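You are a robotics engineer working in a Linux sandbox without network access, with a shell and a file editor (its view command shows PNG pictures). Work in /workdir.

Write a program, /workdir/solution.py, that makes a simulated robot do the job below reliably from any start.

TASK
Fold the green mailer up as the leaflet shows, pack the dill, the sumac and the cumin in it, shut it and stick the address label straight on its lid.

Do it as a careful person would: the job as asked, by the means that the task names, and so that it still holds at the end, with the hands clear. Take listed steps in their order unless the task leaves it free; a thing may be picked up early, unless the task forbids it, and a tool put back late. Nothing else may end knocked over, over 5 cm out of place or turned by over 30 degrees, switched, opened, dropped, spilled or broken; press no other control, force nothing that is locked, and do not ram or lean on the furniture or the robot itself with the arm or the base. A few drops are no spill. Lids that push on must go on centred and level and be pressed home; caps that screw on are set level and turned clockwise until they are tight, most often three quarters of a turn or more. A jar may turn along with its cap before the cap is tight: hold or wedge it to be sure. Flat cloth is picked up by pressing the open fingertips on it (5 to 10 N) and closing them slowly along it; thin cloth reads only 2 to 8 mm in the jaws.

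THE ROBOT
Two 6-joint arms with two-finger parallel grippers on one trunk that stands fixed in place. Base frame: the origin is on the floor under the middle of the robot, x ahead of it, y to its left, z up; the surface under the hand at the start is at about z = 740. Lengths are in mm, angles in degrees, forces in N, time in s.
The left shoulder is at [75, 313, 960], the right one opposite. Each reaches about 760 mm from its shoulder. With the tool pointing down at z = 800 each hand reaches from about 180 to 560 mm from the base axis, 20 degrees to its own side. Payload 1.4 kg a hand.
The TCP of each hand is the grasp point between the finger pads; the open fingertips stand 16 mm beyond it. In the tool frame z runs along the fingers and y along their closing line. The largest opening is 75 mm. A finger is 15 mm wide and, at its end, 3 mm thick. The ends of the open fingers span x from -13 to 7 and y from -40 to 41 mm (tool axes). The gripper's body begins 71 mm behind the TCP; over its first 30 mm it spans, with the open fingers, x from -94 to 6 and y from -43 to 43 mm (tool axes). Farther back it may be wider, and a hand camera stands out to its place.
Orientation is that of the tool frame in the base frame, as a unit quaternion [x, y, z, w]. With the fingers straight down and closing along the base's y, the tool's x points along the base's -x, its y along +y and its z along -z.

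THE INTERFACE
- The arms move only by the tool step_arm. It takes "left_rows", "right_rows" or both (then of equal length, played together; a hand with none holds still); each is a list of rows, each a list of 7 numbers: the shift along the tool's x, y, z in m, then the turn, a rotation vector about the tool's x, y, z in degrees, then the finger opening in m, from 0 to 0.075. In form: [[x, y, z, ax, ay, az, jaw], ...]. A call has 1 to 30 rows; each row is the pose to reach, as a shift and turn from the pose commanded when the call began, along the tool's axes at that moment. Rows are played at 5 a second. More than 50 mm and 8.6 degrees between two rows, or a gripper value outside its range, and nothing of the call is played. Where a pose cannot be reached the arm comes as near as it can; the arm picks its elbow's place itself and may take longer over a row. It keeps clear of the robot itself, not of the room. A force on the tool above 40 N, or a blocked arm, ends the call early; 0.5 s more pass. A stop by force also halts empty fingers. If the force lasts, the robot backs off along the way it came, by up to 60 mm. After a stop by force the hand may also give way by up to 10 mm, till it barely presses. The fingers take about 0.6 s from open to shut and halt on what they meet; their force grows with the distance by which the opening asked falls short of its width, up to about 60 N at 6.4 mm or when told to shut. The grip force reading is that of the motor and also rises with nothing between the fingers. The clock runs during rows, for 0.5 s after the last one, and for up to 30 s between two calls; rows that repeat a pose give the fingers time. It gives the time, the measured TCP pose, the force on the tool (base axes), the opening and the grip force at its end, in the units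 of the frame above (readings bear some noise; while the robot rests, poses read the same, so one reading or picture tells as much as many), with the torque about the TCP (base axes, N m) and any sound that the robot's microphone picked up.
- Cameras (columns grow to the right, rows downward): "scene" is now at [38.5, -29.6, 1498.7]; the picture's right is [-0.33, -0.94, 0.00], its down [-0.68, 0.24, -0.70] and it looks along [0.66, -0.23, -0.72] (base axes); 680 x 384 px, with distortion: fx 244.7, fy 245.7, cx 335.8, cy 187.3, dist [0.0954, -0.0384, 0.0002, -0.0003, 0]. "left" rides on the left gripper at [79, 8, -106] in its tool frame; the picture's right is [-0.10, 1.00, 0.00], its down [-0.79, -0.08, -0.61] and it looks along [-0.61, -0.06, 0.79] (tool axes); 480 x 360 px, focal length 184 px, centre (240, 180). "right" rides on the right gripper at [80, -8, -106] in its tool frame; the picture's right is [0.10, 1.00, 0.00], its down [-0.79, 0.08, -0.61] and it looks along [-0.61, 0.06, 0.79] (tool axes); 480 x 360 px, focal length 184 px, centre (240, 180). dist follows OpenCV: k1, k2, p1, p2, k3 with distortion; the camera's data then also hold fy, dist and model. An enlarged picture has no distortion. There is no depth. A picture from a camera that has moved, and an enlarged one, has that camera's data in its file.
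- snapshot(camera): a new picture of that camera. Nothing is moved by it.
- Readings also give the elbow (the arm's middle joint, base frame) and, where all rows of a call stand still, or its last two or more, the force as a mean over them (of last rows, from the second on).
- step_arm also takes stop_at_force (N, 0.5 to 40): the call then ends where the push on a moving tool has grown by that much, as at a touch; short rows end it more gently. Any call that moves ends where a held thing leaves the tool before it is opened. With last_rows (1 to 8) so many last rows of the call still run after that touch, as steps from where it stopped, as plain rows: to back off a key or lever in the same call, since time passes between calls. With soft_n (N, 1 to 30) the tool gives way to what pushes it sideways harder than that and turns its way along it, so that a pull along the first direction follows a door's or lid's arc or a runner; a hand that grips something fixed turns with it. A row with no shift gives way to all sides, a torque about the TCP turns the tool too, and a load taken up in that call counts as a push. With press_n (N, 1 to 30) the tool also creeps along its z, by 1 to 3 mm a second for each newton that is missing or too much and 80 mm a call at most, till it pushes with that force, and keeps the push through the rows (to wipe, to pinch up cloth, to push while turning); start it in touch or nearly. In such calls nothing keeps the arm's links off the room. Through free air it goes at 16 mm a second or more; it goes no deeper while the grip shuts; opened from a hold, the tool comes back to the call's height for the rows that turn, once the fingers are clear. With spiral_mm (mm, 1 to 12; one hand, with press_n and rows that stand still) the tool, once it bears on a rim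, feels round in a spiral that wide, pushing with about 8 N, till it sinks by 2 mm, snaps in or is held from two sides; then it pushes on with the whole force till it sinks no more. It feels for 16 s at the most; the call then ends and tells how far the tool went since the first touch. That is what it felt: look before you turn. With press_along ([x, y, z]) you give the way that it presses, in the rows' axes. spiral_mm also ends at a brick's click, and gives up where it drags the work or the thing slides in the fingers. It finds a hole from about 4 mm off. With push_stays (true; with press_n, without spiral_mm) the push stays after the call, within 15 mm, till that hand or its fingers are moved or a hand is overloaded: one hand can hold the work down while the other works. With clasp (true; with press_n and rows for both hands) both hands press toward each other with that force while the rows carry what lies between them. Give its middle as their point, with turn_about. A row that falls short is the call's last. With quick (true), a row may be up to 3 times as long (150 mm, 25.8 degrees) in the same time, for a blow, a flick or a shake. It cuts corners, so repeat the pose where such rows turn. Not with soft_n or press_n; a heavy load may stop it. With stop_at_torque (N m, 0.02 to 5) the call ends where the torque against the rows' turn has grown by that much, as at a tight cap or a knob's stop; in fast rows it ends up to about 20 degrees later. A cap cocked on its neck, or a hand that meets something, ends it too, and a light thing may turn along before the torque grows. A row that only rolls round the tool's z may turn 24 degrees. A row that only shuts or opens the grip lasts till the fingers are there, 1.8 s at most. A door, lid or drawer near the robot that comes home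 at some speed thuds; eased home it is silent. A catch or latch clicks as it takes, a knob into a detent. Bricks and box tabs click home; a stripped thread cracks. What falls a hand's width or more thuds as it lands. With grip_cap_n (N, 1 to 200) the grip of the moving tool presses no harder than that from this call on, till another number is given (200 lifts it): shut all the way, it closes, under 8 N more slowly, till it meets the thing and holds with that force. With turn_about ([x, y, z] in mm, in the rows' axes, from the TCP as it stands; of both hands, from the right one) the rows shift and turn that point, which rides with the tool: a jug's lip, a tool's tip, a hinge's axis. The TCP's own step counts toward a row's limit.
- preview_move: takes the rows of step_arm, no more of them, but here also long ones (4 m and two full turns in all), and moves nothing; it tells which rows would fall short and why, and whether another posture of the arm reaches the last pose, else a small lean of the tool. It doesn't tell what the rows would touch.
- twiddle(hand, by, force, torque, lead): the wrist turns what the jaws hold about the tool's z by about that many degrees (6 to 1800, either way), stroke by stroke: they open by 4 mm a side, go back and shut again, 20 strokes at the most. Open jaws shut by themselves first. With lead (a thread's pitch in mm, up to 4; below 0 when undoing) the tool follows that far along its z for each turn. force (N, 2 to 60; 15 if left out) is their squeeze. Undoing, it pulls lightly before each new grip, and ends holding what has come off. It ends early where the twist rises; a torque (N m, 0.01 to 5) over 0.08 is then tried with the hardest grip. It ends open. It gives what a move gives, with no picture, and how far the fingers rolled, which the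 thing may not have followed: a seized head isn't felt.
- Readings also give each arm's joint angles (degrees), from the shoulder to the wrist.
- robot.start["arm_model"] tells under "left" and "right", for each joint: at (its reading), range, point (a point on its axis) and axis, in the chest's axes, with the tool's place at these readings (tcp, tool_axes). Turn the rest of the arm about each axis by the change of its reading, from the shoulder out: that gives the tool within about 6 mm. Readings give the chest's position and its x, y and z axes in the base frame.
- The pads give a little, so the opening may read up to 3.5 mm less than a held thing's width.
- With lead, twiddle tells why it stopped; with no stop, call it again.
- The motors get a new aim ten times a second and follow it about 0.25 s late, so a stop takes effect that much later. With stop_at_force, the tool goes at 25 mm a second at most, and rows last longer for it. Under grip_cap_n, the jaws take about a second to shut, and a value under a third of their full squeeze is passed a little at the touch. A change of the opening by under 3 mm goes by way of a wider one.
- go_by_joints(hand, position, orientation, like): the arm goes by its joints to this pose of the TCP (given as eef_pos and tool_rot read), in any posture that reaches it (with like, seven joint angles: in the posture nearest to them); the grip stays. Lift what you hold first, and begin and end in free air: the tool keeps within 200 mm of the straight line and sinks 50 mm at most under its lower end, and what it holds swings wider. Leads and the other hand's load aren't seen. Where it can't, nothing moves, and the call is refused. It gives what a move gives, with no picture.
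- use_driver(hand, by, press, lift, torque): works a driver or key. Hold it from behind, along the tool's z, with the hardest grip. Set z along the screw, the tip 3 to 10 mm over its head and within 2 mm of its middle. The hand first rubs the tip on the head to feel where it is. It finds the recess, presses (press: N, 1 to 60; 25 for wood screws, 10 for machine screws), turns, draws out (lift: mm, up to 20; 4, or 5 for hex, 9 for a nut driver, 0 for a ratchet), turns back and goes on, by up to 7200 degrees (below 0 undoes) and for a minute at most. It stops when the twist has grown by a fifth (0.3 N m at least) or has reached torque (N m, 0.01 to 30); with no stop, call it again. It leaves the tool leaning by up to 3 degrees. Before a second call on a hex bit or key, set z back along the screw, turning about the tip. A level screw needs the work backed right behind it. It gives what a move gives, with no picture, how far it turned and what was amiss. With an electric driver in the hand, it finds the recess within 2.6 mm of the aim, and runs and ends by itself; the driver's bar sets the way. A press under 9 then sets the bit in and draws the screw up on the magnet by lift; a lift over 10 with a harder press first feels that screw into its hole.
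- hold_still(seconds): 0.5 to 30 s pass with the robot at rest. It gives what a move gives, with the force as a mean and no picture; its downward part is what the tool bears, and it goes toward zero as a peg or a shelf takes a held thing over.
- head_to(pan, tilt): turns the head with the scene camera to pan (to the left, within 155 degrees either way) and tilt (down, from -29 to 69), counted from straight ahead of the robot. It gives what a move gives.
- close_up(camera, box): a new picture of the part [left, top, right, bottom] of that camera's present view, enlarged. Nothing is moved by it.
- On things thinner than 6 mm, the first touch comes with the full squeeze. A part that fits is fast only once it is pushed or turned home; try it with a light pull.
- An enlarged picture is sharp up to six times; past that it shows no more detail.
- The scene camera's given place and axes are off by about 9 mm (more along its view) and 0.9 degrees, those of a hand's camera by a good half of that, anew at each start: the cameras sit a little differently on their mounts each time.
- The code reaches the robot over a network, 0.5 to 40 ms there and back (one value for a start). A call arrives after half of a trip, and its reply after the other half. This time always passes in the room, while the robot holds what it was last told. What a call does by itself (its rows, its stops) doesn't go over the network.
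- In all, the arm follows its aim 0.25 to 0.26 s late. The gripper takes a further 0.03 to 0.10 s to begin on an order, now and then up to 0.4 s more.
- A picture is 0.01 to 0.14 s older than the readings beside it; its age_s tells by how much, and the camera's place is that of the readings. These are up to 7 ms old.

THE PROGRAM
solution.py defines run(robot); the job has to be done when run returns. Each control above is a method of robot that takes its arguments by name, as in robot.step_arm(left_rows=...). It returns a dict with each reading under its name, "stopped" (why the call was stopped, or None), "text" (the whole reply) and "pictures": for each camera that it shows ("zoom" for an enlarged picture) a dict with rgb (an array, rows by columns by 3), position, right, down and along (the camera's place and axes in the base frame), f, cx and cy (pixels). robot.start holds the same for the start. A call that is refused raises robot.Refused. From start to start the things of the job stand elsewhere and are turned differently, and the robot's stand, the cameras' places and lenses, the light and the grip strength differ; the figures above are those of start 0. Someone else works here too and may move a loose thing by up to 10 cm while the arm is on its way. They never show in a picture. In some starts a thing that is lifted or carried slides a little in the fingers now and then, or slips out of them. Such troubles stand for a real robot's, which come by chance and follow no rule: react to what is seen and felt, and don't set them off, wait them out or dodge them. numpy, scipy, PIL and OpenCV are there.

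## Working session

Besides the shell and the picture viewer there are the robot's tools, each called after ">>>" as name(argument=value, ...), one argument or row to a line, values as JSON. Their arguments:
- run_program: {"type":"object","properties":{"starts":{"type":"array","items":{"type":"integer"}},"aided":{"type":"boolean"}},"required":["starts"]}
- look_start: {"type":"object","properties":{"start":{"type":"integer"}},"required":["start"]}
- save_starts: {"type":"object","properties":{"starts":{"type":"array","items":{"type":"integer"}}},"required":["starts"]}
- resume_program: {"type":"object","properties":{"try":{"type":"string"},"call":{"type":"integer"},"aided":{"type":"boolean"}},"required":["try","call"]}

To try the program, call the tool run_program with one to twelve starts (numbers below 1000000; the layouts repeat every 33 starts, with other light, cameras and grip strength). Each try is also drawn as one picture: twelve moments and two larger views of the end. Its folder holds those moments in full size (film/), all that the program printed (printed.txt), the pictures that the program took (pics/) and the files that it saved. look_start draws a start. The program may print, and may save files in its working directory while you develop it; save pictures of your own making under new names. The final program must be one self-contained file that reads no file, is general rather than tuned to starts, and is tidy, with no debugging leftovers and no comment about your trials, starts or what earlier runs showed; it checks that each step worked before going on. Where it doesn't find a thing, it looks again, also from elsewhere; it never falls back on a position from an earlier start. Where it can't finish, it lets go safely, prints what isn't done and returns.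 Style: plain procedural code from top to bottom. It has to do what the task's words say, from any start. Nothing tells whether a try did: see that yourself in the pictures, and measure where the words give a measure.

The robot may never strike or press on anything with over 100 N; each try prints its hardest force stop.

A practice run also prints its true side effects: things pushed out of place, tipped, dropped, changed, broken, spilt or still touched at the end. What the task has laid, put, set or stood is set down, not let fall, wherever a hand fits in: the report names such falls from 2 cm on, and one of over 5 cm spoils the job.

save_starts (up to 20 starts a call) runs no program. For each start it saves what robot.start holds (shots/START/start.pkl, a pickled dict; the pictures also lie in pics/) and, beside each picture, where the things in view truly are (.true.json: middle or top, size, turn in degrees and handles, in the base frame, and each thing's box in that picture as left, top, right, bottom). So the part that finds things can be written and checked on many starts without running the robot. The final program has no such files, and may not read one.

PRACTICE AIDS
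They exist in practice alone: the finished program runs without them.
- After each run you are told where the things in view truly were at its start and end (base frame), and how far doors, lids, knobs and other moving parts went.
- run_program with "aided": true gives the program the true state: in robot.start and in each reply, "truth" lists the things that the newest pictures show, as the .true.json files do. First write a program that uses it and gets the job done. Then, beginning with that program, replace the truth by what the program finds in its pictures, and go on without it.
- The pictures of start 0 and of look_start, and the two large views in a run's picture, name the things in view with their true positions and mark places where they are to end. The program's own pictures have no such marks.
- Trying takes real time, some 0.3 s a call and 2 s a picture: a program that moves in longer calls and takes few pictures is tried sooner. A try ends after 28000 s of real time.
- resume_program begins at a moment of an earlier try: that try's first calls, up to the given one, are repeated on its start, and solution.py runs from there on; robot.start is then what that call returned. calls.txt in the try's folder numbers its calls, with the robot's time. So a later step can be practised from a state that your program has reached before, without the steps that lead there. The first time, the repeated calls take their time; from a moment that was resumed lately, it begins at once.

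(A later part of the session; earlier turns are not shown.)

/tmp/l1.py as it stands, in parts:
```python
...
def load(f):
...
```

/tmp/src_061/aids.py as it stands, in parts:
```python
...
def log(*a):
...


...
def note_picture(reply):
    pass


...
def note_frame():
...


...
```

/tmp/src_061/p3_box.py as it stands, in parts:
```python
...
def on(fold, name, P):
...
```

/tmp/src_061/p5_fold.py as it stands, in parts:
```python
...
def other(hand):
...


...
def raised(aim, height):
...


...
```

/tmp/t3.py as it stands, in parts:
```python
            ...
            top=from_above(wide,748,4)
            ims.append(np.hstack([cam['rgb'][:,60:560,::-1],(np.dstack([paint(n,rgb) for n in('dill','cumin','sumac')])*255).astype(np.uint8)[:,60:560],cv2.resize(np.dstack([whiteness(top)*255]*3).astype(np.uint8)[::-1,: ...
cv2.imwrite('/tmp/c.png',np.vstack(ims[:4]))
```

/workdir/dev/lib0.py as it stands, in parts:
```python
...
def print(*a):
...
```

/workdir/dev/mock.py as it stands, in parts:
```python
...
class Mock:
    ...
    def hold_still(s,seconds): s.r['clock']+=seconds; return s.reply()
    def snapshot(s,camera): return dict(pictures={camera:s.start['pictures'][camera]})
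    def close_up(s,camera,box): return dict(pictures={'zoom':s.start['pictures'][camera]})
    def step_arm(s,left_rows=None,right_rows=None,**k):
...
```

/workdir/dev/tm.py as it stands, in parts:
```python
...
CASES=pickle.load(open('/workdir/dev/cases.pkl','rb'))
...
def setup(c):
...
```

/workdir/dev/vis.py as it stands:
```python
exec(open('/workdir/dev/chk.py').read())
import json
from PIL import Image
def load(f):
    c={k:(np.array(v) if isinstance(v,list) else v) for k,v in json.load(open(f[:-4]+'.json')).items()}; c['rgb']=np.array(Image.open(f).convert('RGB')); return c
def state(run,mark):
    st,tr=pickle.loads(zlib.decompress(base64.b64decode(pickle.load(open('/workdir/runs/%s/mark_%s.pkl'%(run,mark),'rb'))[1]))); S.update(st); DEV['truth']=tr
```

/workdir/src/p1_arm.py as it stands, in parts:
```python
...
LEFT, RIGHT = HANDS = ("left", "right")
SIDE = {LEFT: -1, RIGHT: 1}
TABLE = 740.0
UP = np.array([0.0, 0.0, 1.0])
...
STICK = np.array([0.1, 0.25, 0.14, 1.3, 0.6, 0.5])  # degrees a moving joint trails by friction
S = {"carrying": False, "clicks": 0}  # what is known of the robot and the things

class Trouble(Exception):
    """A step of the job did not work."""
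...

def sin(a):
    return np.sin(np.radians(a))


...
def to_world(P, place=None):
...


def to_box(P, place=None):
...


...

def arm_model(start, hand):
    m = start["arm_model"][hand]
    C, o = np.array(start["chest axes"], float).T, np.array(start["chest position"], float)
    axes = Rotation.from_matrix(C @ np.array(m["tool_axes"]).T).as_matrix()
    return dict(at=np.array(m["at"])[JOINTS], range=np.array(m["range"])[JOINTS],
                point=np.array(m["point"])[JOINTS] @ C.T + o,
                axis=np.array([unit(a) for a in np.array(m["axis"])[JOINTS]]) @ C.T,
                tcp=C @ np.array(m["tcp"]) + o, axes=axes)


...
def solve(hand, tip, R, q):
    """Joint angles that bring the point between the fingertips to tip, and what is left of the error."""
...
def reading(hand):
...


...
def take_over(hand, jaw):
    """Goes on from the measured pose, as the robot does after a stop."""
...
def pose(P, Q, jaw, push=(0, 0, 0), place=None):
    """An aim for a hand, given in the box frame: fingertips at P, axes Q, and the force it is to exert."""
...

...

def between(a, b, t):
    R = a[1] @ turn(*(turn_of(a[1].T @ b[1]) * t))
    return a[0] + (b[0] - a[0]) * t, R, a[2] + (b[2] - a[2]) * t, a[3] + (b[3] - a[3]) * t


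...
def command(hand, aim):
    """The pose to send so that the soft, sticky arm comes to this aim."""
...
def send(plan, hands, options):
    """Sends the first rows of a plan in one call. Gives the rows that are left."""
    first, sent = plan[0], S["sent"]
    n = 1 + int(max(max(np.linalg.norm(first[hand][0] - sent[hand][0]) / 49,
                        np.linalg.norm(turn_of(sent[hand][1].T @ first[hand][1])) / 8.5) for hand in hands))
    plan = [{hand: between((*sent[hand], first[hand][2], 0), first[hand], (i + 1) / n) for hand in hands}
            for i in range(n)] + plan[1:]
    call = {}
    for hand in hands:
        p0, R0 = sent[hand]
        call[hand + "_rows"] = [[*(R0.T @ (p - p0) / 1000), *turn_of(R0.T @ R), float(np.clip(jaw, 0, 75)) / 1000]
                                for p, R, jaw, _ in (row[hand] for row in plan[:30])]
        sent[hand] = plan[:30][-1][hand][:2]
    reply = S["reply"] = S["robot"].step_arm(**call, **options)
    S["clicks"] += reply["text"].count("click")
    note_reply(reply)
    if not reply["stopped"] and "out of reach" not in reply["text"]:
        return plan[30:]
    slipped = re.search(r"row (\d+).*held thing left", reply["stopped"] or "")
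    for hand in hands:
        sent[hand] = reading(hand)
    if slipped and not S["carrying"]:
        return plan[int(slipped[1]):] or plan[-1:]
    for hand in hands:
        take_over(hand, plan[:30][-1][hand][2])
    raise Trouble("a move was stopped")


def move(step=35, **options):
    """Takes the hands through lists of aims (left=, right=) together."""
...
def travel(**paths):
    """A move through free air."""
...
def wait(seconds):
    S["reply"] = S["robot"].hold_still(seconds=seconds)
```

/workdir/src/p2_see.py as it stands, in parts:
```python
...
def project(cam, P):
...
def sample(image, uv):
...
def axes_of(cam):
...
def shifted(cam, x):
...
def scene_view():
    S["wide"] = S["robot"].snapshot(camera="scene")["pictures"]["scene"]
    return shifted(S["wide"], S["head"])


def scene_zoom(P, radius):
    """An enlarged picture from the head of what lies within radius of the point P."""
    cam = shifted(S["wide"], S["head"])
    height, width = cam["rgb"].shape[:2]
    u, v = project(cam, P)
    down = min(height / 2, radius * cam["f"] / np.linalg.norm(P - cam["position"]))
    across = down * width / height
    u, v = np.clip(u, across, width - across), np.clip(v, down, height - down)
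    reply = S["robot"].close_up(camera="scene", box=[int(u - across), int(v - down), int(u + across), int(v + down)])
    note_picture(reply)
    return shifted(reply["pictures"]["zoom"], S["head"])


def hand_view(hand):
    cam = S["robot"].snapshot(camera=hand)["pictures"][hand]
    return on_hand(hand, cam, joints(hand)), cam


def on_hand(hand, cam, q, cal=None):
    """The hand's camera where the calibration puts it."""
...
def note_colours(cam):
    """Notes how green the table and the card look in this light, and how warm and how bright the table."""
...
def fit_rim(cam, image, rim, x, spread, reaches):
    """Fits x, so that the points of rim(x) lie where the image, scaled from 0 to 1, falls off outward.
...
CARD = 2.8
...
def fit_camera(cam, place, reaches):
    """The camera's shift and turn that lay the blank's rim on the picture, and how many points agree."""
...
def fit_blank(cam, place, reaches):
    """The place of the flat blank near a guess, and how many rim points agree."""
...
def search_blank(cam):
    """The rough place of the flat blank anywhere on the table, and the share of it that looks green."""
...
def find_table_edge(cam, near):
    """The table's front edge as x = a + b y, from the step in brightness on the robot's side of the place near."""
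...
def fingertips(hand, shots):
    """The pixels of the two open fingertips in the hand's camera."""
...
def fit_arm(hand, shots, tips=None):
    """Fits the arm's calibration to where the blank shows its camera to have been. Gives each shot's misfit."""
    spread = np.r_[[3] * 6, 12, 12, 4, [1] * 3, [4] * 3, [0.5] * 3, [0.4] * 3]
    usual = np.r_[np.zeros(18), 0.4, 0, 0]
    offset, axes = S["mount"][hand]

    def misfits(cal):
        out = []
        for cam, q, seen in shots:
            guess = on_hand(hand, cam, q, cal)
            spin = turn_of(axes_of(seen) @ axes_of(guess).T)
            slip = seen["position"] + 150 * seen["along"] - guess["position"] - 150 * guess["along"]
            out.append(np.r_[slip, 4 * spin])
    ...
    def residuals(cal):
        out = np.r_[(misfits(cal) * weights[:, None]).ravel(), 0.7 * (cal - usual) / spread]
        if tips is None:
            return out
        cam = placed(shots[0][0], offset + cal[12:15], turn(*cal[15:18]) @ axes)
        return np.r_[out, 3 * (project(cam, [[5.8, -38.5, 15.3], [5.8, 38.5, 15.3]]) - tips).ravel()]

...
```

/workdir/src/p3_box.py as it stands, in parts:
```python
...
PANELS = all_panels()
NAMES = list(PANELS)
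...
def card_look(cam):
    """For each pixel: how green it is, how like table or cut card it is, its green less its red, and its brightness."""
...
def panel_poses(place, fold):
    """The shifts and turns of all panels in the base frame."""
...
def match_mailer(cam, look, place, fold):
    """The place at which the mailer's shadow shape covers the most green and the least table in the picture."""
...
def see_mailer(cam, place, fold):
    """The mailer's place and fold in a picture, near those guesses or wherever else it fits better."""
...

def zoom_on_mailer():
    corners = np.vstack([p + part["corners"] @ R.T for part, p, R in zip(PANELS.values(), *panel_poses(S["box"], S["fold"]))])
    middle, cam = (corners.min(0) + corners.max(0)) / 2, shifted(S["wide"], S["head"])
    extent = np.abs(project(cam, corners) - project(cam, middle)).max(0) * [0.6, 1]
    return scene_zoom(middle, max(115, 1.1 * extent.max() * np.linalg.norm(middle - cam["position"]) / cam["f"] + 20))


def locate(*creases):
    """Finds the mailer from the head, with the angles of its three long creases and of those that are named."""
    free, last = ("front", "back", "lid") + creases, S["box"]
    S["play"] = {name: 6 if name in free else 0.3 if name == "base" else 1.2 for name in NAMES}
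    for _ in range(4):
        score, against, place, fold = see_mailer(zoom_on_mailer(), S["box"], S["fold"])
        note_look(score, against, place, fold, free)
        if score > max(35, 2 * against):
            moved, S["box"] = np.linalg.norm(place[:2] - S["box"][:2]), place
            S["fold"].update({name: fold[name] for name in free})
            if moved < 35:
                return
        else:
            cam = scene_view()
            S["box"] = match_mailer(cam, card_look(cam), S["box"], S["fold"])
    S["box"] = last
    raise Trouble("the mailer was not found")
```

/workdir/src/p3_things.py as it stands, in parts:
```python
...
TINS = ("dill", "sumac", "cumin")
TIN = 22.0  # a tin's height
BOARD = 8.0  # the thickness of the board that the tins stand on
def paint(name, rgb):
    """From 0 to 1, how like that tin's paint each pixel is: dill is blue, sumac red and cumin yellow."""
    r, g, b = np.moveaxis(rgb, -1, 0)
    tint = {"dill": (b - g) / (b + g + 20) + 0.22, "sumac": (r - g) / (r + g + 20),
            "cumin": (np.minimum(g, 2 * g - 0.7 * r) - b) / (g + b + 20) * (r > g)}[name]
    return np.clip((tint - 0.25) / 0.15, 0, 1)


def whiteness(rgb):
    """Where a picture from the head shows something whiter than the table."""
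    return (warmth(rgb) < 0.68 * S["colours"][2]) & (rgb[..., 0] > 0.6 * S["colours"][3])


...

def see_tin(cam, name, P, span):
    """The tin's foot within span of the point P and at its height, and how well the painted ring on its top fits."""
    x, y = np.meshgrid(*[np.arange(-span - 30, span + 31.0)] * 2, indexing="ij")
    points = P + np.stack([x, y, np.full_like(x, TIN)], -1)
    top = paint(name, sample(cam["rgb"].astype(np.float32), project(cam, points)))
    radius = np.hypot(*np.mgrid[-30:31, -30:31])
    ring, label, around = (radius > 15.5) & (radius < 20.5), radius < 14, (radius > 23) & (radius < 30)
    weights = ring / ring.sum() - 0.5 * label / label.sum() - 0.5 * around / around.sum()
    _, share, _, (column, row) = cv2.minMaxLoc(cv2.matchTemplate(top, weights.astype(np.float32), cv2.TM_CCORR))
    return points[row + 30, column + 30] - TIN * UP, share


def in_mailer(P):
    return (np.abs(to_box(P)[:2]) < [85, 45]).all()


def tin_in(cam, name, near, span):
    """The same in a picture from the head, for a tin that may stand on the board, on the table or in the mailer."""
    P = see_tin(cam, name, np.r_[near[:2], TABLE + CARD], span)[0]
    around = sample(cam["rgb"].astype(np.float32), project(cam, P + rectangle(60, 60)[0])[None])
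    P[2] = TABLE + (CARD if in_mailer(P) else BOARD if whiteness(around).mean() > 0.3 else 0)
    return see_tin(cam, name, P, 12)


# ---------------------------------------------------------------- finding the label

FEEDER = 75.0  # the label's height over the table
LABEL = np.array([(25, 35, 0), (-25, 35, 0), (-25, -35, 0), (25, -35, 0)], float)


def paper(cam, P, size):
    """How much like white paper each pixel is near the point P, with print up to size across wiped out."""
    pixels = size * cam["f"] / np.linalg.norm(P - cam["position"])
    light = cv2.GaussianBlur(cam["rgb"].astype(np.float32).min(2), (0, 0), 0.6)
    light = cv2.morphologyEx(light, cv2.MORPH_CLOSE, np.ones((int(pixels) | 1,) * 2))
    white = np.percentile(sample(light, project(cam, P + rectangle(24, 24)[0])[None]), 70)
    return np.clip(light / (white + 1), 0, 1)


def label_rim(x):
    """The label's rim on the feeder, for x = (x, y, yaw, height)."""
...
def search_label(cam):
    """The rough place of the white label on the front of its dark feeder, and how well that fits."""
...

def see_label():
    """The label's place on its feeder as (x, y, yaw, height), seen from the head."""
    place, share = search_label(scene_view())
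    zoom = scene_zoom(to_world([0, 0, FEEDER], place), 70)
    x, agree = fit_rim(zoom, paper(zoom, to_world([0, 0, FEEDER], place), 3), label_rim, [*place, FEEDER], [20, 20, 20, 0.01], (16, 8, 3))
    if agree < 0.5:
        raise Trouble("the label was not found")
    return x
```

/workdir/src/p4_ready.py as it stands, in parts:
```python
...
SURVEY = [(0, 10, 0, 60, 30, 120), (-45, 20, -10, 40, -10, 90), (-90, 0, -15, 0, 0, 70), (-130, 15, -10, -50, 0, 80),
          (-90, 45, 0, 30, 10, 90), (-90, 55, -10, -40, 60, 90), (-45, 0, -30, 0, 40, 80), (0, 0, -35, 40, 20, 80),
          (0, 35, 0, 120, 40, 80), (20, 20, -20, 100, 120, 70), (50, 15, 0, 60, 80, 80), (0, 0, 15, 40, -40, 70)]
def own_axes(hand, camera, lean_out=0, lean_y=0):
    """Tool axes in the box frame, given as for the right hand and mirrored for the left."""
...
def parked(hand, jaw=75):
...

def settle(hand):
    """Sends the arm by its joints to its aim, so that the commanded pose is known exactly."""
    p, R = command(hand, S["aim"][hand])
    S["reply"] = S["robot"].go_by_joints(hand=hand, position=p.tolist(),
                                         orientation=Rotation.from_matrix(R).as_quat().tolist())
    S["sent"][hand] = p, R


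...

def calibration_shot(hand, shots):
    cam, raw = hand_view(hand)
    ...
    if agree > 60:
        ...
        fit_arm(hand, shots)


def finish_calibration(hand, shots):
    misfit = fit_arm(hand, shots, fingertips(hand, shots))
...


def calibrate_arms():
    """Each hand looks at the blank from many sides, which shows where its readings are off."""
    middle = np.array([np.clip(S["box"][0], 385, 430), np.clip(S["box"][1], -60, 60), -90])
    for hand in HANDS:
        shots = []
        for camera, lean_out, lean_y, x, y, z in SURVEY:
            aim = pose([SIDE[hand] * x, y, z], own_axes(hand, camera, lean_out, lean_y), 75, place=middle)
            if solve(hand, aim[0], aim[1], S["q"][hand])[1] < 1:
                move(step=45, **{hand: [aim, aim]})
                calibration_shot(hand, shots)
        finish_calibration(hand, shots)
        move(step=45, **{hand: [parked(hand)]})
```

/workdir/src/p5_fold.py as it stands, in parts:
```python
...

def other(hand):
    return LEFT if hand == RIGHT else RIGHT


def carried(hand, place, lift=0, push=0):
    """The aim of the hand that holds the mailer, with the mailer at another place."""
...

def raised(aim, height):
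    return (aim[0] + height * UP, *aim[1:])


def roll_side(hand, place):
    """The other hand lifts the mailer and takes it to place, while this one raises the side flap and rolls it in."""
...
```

View /tmp/c.png

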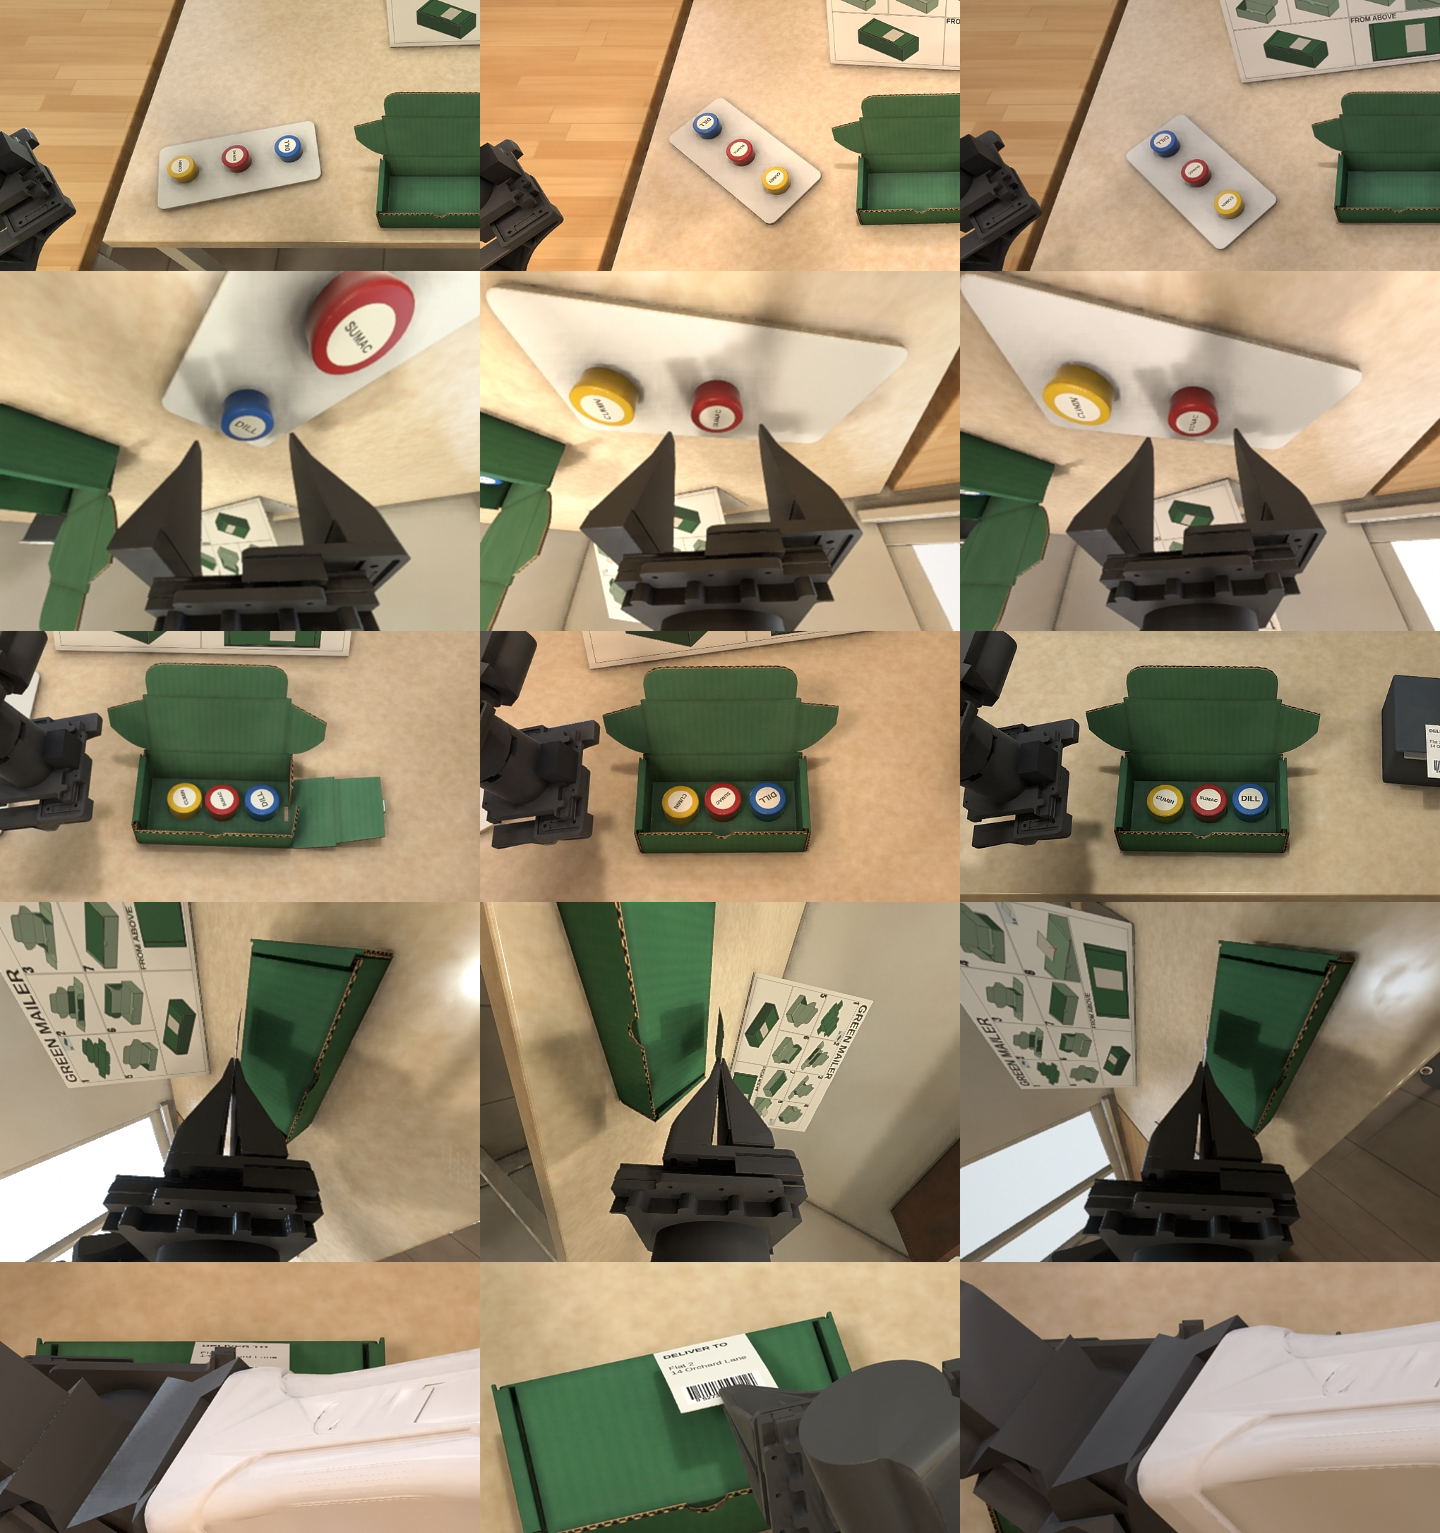

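```bash
cd /workdir && sed -i "s/(672,384))\]))/(672,cam['rgb'].shape[0]))]))/; s/np.vstack(ims\[:4\]))/cv2.resize(np.vstack(ims[:4]),None,fx=.6,fy=.6,interpolation=cv2.INTER_AREA))/" /tmp/t3.py && python3 /tmp/t3.py
```

```text
061_start12 [628. 556. -90.] [533.8 414.5 759. ] [0.8359470367431641, 0.5410230755805969, 0.5972785949707031]
061_start13 [700. 504. -90.] [629.5 413.1 759. ] [0.7984111309051514, 0.3240366578102112, 0.4418962299823761]
061_start18 [468. 332.  15.] [462.6 337.1 759. ] [0.872692883014679, 0.5988511443138123, 0.5285153985023499]
061_start18 [464. 344.  15.] [460.5 348.1 759. ] [0.863516628742218, 0.587976336479187, 0.5360376238822937]
061_start27 [512. 432. -72.] [513.6 435.7 759. ] [0.746656596660614, 0.5445259809494019, 0.60341477394104]
061_start29 [672. 456. -90.] [521.8 251.7 759. ] [0.881672203540802, 0.7312441468238831, 0.7565890550613403]
```

View /tmp/c.png

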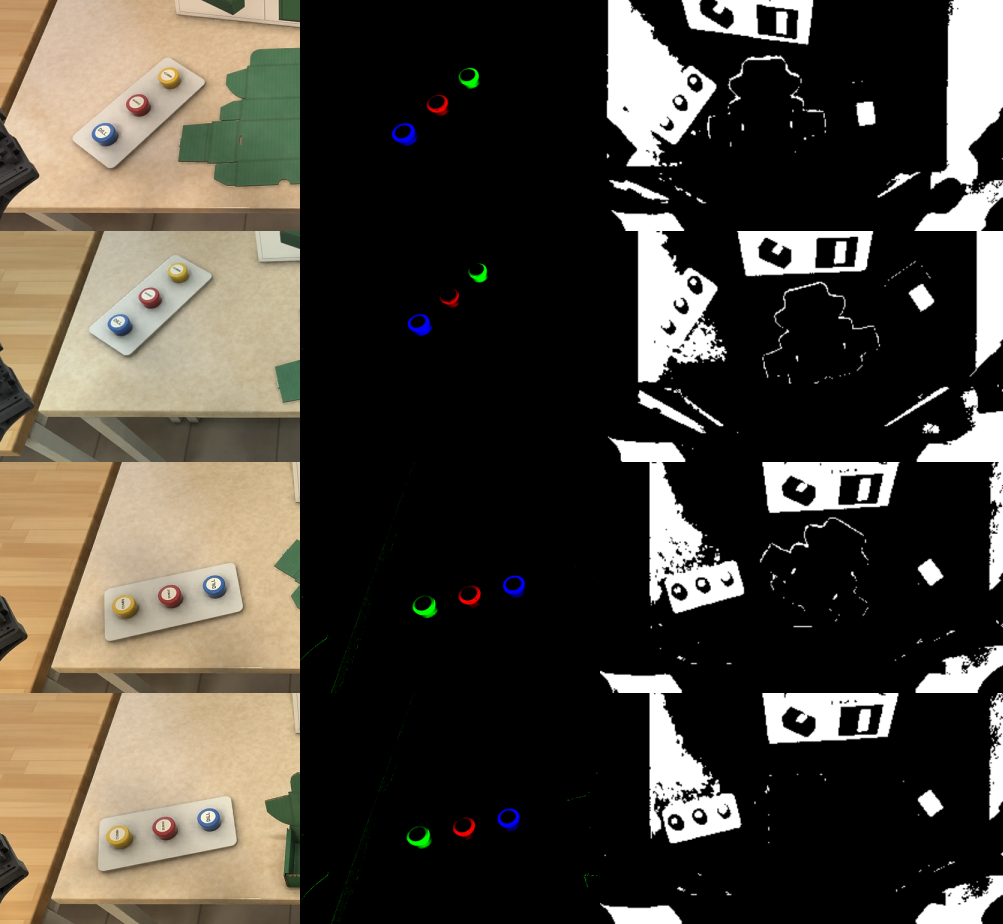

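```bash
cd /workdir && python3 - <<'E'
s=open('src/p3_things.py').read()
a=s.index('def whiteness'); b=s.index('# ---------------------------------------------------------------- finding the label')
s=s[:a]+'''def see_tin(cam, name, P, span):
    """The tin's foot within span of the point P and at its height, and how well the tin's paint fits there."""
    x, y = np.meshgrid(*[np.arange(-span - 55, span + 56.0)] * 2, indexing="ij")
    points = P + np.stack([x, y, np.full_like(x, TIN)], -1)
    top = paint(name, sample(cam["rgb"].astype(np.float32), project(cam, points)))
    ray, grid = cam["position"] - P, np.moveaxis(np.mgrid[-55:56, -55:56], 0, 2)
    radius = np.array([np.linalg.norm(grid - ray[:2] * depth / ray[2], axis=2) for depth in np.linspace(0, TIN, 9)])
    label = radius[0] < 14
    painted, around = (radius.min(0) < 20.5) & (radius[0] > 15.5), (radius.min(0) > 22) & (radius.min(0) < 28)
    weights = painted / painted.sum() - 0.5 * label / label.sum() - 0.6 * around / around.sum()
    _, share, _, (column, row) = cv2.minMaxLoc(cv2.matchTemplate(top, weights.astype(np.float32), cv2.TM_CCORR))
    return points[row + 55, column + 55] - TIN * UP, share


def in_mailer(P):
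    return (np.abs(to_box(P)[:2]) < [85, 45]).all()


def floor_at(P):
    """The height of what a tin at P stands on."""
    on_board = "board" not in S or (np.abs(to_box(P, S["board"])[:2]) < [135, 65]).all()
    return TABLE + (CARD if in_mailer(P) else BOARD * on_board)


def find_tin(name, near=None):
    """The tin's foot, seen from the head: near a point, or else anywhere on the table, with the left hand moved aside."""
    for look in range(near is None, 4):
        if look == 2:
            travel(left=[raised(S["aim"][LEFT], 30), (np.array([300, 130, 1000.0]), *parked(LEFT)[1:])])
        if look:
            near = see_tin(scene_view(), name, np.array([540, 100 if look == 3 else 330, TABLE + BOARD]), 560 if look == 3 else 330)[0]
        zoom = scene_zoom(near, 70)
        P = see_tin(zoom, name, near, 50)[0]
        P, share = see_tin(zoom, name, np.r_[P[:2], floor_at(P)], 12)
        if share > 0.35:
            return P
    raise Trouble(f"the {name} was not found")


def find_board():
    """Finds the tins, and the board by the two of them that stand most as they were set out on it."""
    dill, sumac, cumin = S["tins"] = [find_tin(name) for name in TINS]
    _, middle, along = min(((abs(np.linalg.norm(along) - 170), middle, along) for middle, along in (
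        ((dill + cumin) / 2, cumin - dill), (sumac, 2 * (cumin - sumac)), (sumac, 2 * (sumac - dill)))), key=lambda way: way[0])
    S["board"] = np.r_[middle[:2], np.degrees(np.arctan2(along[1], along[0]))]


'''+s[b:]
s=s.replace("return np.clip((tint - 0.25) / 0.15, 0, 1)","return np.clip((tint - 0.22) / 0.12, 0, 1)")
open('src/p3_things.py','w').write(s)
E
cat > /tmp/t2.py <<'E'
import sys; sys.argv=['x']
exec(open('/workdir/dev/tm.py').read().split("if __name__")[0])
R={}; done=set()
for c in CASES:
    T={n:c['things'][n]['mine']-[0,0,11] for n in TINS if n in c['things']}
    if c['tag'] in('tins','board') and (c['run'],c['tag']) not in done:
        done.add((c['run'],c['tag'])); cam=setup(c); z='zoom' in c['pic']
        wide=shifted(load(c['prev']),c['head']) if z else cam
        for n in TINS:
            P,sh=see_tin(wide,n,np.array([540,330,748.]),330); R.setdefault('wide '+n,[]).append([*(P-T[n])[:2],sh])
            if z: P,sh=see_tin(cam,n,P,12); R.setdefault(n,[]).append([*(P-T[n])[:2],sh])
    if c['tag']=='pack_tin' :
        cam=setup(c); S['box']=c['box']
        for n in TINS:
            P,sh=see_tin(cam,n,to_world([0,0,CARD]),80)
            R.setdefault('in '+n if in_mailer(T[n]) else 'absent',[]).append([*(P-T[n])[:2],sh])
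    if c['tag']=='over tin':
        setup(c); cam=on_hand(LEFT,load(c['pic']),c['q'][LEFT]); tip=c['aim'][LEFT][0]
        n=min(TINS,key=lambda n:np.linalg.norm(T[n]-tip))
        P,sh=see_tin(cam,n,T[n],25); R.setdefault('hand '+n,[]).append([*(P-T[n])[:2],sh])
np.set_printoptions(precision=2)
for k,v in R.items():
    v=np.array(v); print(k,len(v),'min',v.min(0),'med',np.median(v,0),'max',v.max(0))
E
time python3 /tmp/t2.py
```

```text
wide dill 45 min [ -2.9  -18.86   0.15] med [ 1.68 -2.92  0.6 ] max [30.77  0.35  0.73]
wide sumac 45 min [-3.09 -6.18  0.22] med [ 0.88 -2.8   0.31] max [4.31 1.17 0.47]
wide cumin 45 min [-3.15 -7.11  0.23] med [ 1.29 -2.24  0.36] max [5.79 2.81 0.49]
in dill 30 min [ 0.09 -0.97  0.65] med [0.77 0.03 0.7 ] max [1.64 1.16 0.76]
absent 31 min [-229.8  -565.36    0.  ] med [ -72.74 -344.24    0.01] max [   0.56 -170.15    0.03]
in sumac 20 min [-0.   -1.97  0.62] med [ 0.98 -0.06  0.66] max [1.95 0.15 0.69]
in cumin 9 min [-0.09 -1.96  0.65] med [ 1.22 -0.91  0.87] max [2.47 0.08 0.9 ]
dill 14 min [-3.85 -4.23  0.71] med [-0.81 -2.84  0.78] max [ 3.43 -1.65  0.82]
sumac 14 min [-2.45 -5.15  0.43] med [-1.19 -2.85  0.59] max [ 2.84 -1.58  0.68]
cumin 14 min [-2.21 -5.11  0.6 ] med [-0.42 -2.96  0.66] max [ 3.25 -1.71  0.72]
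hand dill 6 min [-1.   -1.    0.67] med [1.5  0.5  0.69] max [6.   2.   0.76]
hand sumac 5 min [0.   1.   0.58] med [0.  1.  0.6] max [8.   2.   0.62]
hand cumin 5 min [0.   0.   0.62] med [0.   1.   0.63] max [10.    1.    0.67]
real	0m20.201s
user	0m15.152s
sys	0m2.842s
```

```bash
cd /workdir && python3 - <<'E'
def sub(f,*pairs):
    s=open(f).read()
    for a,b in pairs:
        assert s.count(a)==1,(f,s.count(a),a)
        s=s.replace(a,b)
    open(f,'w').write(s)
def between(f,a,b,new):
    s=open(f).read(); i=s.index(a); j=s.index(b,i) if b else len(s)
    open(f,'w').write(s[:i]+new+s[j:])
sub('src/p1_arm.py',
('S = {"carrying": False, "clicks": 0}  #','S = {}  #'),
('''def arm_model(start''','''def ask(tool, **arguments):
    """Calls the robot, and counts the clicks that it hears."""
    reply = getattr(S["robot"], tool)(**arguments)
    S["clicks"] += reply.get("text", "").count("click")
    return reply


def arm_model(start'''),
('''        sent[hand] = plan[:30][-1][hand][:2]
    reply = S["reply"] = S["robot"].step_arm(**call, **options)
    S["clicks"] += reply["text"].count("click")
''','''    reply = S["reply"] = ask("step_arm", **call, **options)
    sent.update({hand: plan[:30][-1][hand][:2] for hand in hands})
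'''),
('raise Trouble("a move was stopped")','raise Trouble(f"a move was stopped ({reply[\'stopped\']})")'),
('S["robot"].hold_still(seconds=seconds)','ask("hold_still", seconds=seconds)'),
('''def between(a, b, t):''','''def raised(aim, height):
    return (aim[0] + height * UP, *aim[1:])


def between(a, b, t):'''),
('''def sin(a):''','''def other(hand):
    return LEFT if hand == RIGHT else RIGHT


def sin(a):'''))
sub('src/p2_see.py',
('S["robot"].snapshot(camera="scene")','ask("snapshot", camera="scene")'),
('S["robot"].close_up(camera="scene",','ask("close_up", camera="scene",'),
('    note_picture(reply)\n',''),
('S["robot"].snapshot(camera=hand)','ask("snapshot", camera=hand)'))
between('src/p3_box.py','def locate(',None,'''def locate(expected=None):
    """Finds the mailer from the head, with the angles of its three long creases.

    For creases that have just been bent, it tries both the expected angles and those they had before.
    """
    expected, last = expected or {}, S["box"]
    free = ["front", "back", "lid", *expected]
    S["play"] = {name: 6 if name in free else 0.3 if name == "base" else 1.2 for name in NAMES}
    for _ in range(4):
        guess = {**S["fold"], **expected}
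        zoom = zoom_on_mailer(guess)
        fit = see_mailer(zoom, S["box"], guess)
        if guess != S["fold"]:
            unbent = see_mailer(zoom, S["box"], S["fold"])
            fit = unbent if unbent[0] > fit[0] + 5 else fit
        score, against, place, fold = fit
        note_look(score, against, place, fold, free)
        if score > max(35, 2 * against):
            moved, S["box"] = np.linalg.norm(place[:2] - S["box"][:2]), place
            if moved < 35:
                S["fold"].update({name: fold[name] for name in free})
                return
        else:
            cam = scene_view()
            S["box"] = match_mailer(cam, card_look(cam), S["box"], guess)
    S["box"] = last
    raise Trouble("the mailer was not found")


def need(name, angle):
    if S["fold"][name] < angle:
        raise Trouble(f"the {name} crease stands at only {S['fold'][name]:.0f} degrees")


def approach(**paths):
    """Travels toward the mailer, and makes sure that it still lies where it was seen."""
    travel(**paths)
    place, fold = S["box"], dict(S["fold"])
    locate()
    if (np.abs(S["box"] - place) > [9, 9, 5]).any():
        raise Trouble("the mailer has moved")
    S["box"], S["fold"] = place, fold
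''')
sub('src/p3_box.py',('def zoom_on_mailer():','def zoom_on_mailer(fold):'),('zip(PANELS.values(), *panel_poses(S["box"], S["fold"]))])','zip(PANELS.values(), *panel_poses(S["box"], fold))])'))
between('src/p3_things.py','def find_tin(','def find_board','''def find_tin(name, near=None):
    """The tin's foot, seen from the head: near a point, or else anywhere on the table, with the left hand moved aside."""
    for look in range(near is None, 4):
        if look > 1:
            travel(left=[raised(S["aim"][LEFT], 40), (parked if look == 2 else aside)(LEFT)])
        if look:
            near = see_tin(scene_view(), name, np.array([540, 330 if look == 1 else 100, TABLE + BOARD]), 330 if look == 1 else 520)[0]
        zoom = scene_zoom(near, 70)
        P = see_tin(zoom, name, near, 50)[0]
        P, share = see_tin(zoom, name, np.r_[P[:2], floor_at(P)], 12)
        note_tin(name, P, share)
        if share > 0.3:
            return P
    raise Trouble(f"the {name} was not found")


''')
sub('src/p3_things.py',('''    dill, sumac, cumin = S["tins"] = [find_tin(name) for name in TINS]
''','''    S["tins"] = {name: find_tin(name) for name in TINS}
    dill, sumac, cumin = S["tins"].values()
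'''))
between('src/p3_things.py','def see_label',None,'''def see_label(place, reach):
    """The label near a place (x, y, yaw, height) in an enlarged picture from the head, and the share of its rim that shows."""
    middle = to_world(place[3] * UP, place)
    zoom = scene_zoom(middle, 70)
    return fit_rim(zoom, paper(zoom, middle, 3), label_rim, place, [20, 20, 20, 0.01], (reach, 8, 3))


def find_label():
    """The label's place on its feeder as (x, y, yaw, height). Where it doesn't show, the right hand moves aside."""
    for look in range(3):
        if look:
            travel(right=[raised(S["aim"][RIGHT], 40), (parked if look == 1 else aside)(RIGHT)])
        place, agree = see_label([*search_label(scene_view())[0], FEEDER], 16)
        note_label(place, agree)
        if agree > 0.5:
            return place
    raise Trouble("the label was not found")
''')
between('src/p4_ready.py','def settle','def calibration_shot','''def aside(hand):
    """Another place to wait, which frees the head's view of what the parked hand hides."""
    return (np.array([290, -SIDE[hand] * 130, 1000.0]), *parked(hand)[1:])


def is_parked(hand):
    return np.linalg.norm(S["aim"][hand][0] - parked(hand)[0]) < 10


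def settle(hand):
    """Sends the arm by its joints to its aim, so that the commanded pose is known exactly."""
    p, R = command(hand, S["aim"][hand])
    S["reply"] = ask("go_by_joints", hand=hand, position=p.tolist(), orientation=Rotation.from_matrix(R).as_quat().tolist())
    S["sent"][hand] = p, R


def wake_up(robot):
    start = robot.start
    S.clear()
    S.update(robot=robot, reply=start, clicks=0, carrying=False, box=np.array([400, 0, -90.0]), fold=dict.fromkeys(NAMES, 0),
             rolled=set(), locked=set(), packed=set(), label="feeder", model={}, cal={}, mount={}, sent={}, aim={}, q={}, lead={}, bias={})
    for hand in HANDS:
        S["model"][hand] = arm_model(start, hand)
        S["cal"][hand] = USUAL
        (p, R), cam = reading(hand), start["pictures"][hand]
        S["mount"][hand] = R.T @ (cam["position"] - p), R.T @ axes_of(cam)
        take_over(hand, 75)


def find_flat_blank():
    """Finds the flat blank, turning the head if need be. Gives an enlarged picture of it."""
    S["head"] = np.zeros(6)
    for pan, tilt in ((0, 62), (0, 54), (20, 58), (-20, 58)):
        S["reply"] = ask("head_to", pan=pan, tilt=tilt)
        wait(0.5)
        cam = scene_view()
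        place, share = search_blank(cam)
        if share > 0.4:
            S["box"] = fit_blank(cam, place, (8, 4, 3))[0]
            zoom = scene_zoom(to_world([0, 60, 0]), 200)
            S["box"] = fit_blank(zoom, S["box"], (20, 10, 5, 3))[0]
            return zoom
    raise Trouble("the flat mailer was not found")


def survey():
    """Finds the blank, sets the head's camera right by the blank's known size, and finds the other things."""
    travel(left=[parked(LEFT)], right=[parked(RIGHT)])
    for hand in HANDS:
        settle(hand)
    zoom = find_flat_blank()
    S["head"] = fit_camera(zoom, S["box"], (6, 4, 3))[0]
    S["edge"] = find_table_edge(shifted(S["wide"], S["head"]), S["box"])[0]
    note_frame()
    note_colours(shifted(zoom, S["head"]))
    find_board()
    S["feeder"] = find_label()
    travel(left=[parked(LEFT)], right=[parked(RIGHT)])


''')
between('src/p4_ready.py','def finish_calibration',None,'''def calibrate_arms():
    """Each hand looks at the blank from many sides, which shows where its readings are off."""
    middle = np.array([np.clip(S["box"][0], 385, 430), np.clip(S["box"][1], -60, 60), -90])
    for hand in HANDS:
        S["cal"][hand], shots = USUAL, []
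        for camera, lean_out, lean_y, x, y, z in SURVEY:
            aim = pose([SIDE[hand] * x, y, z], own_axes(hand, camera, lean_out, lean_y), 75, place=middle)
            if solve(hand, aim[0], aim[1], S["q"][hand])[1] < 1:
                move(step=45, **{hand: [aim, aim]})
                calibration_shot(hand, shots)
        approach(**{hand: [parked(hand)]})
        if len(shots) < 6:
            raise Trouble(f"the {hand} hand's camera did not see the mailer")
        misfit = fit_arm(hand, shots, fingertips(hand, shots))
        log(hand, len(misfit), misfit.mean(), misfit.max(), S["cal"][hand][12:15])
        if np.median(misfit) > 3:
            raise Trouble(f"the {hand} hand's pictures disagree")
''')
sub('src/p2_see.py',('    usual = np.r_[np.zeros(18), 0.4, 0, 0]\n',''),('(cal - usual)','(cal - USUAL)'))
sub('src/p1_arm.py',('S = {}  #','USUAL = np.r_[np.zeros(18), 0.4, 0, 0]  # an arm\'s calibration before it is measured\nS = {}  #'))
open('/tmp/ed.py','w').write('''def sub(f,*pairs):
    f='/workdir/src/'+f; s=open(f).read()
    for a,b in pairs:
        assert s.count(a)==1,(f,s.count(a),a)
        s=s.replace(a,b)
    open(f,'w').write(s)
def between(f,a,b,new):
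    f='/workdir/src/'+f; s=open(f).read(); i=s.index(a); j=s.index(b,i+1) if b else len(s)
    open(f,'w').write(s[:i]+new+s[j:])
''')
E
cp /tmp/ed.py dev/ed.py; grep -h -E "^(left|right) [0-9]+ " runs/06[01]*/log.txt | awk '{print $2,$3,$4}' | sort -k2 -n | sed -n '1p;18p;34,36p'; grep -h -E "^(left|right) [0-9]+ " runs/0[56]*/log.txt | awk '{print $2}' | sort -n | head -1; grep -h -E "gripped|  *hold |both|changed" runs/061*/log.txt | grep -o -E "(gripped|hold|both|changed) .*" | sed -E 's/ [LReFr]\[[-0-9 ]*\]//g; s/ g[0-9]+//g' | sort | uniq -c | awk '{$1="";printf "%s;",$0}'
```

```text
10 1.0 2.2
11 1.3 2.9
11 1.9 3.2
11 1.9 3.3
11 2.2 4.3
10
 both op2.5; both op2.6; both op2.7; both op2.9; changed op8.5 op29.5; changed op8.5 op30.0; changed op8.7 op29.7; changed op8.7 op30.5; changed op8.9 op30.1; gripped op2.1; gripped op2.3; gripped op2.6; gripped op2.7; hold op2.3; hold op2.4; hold op2.5; hold op2.6; hold op2.7;
```

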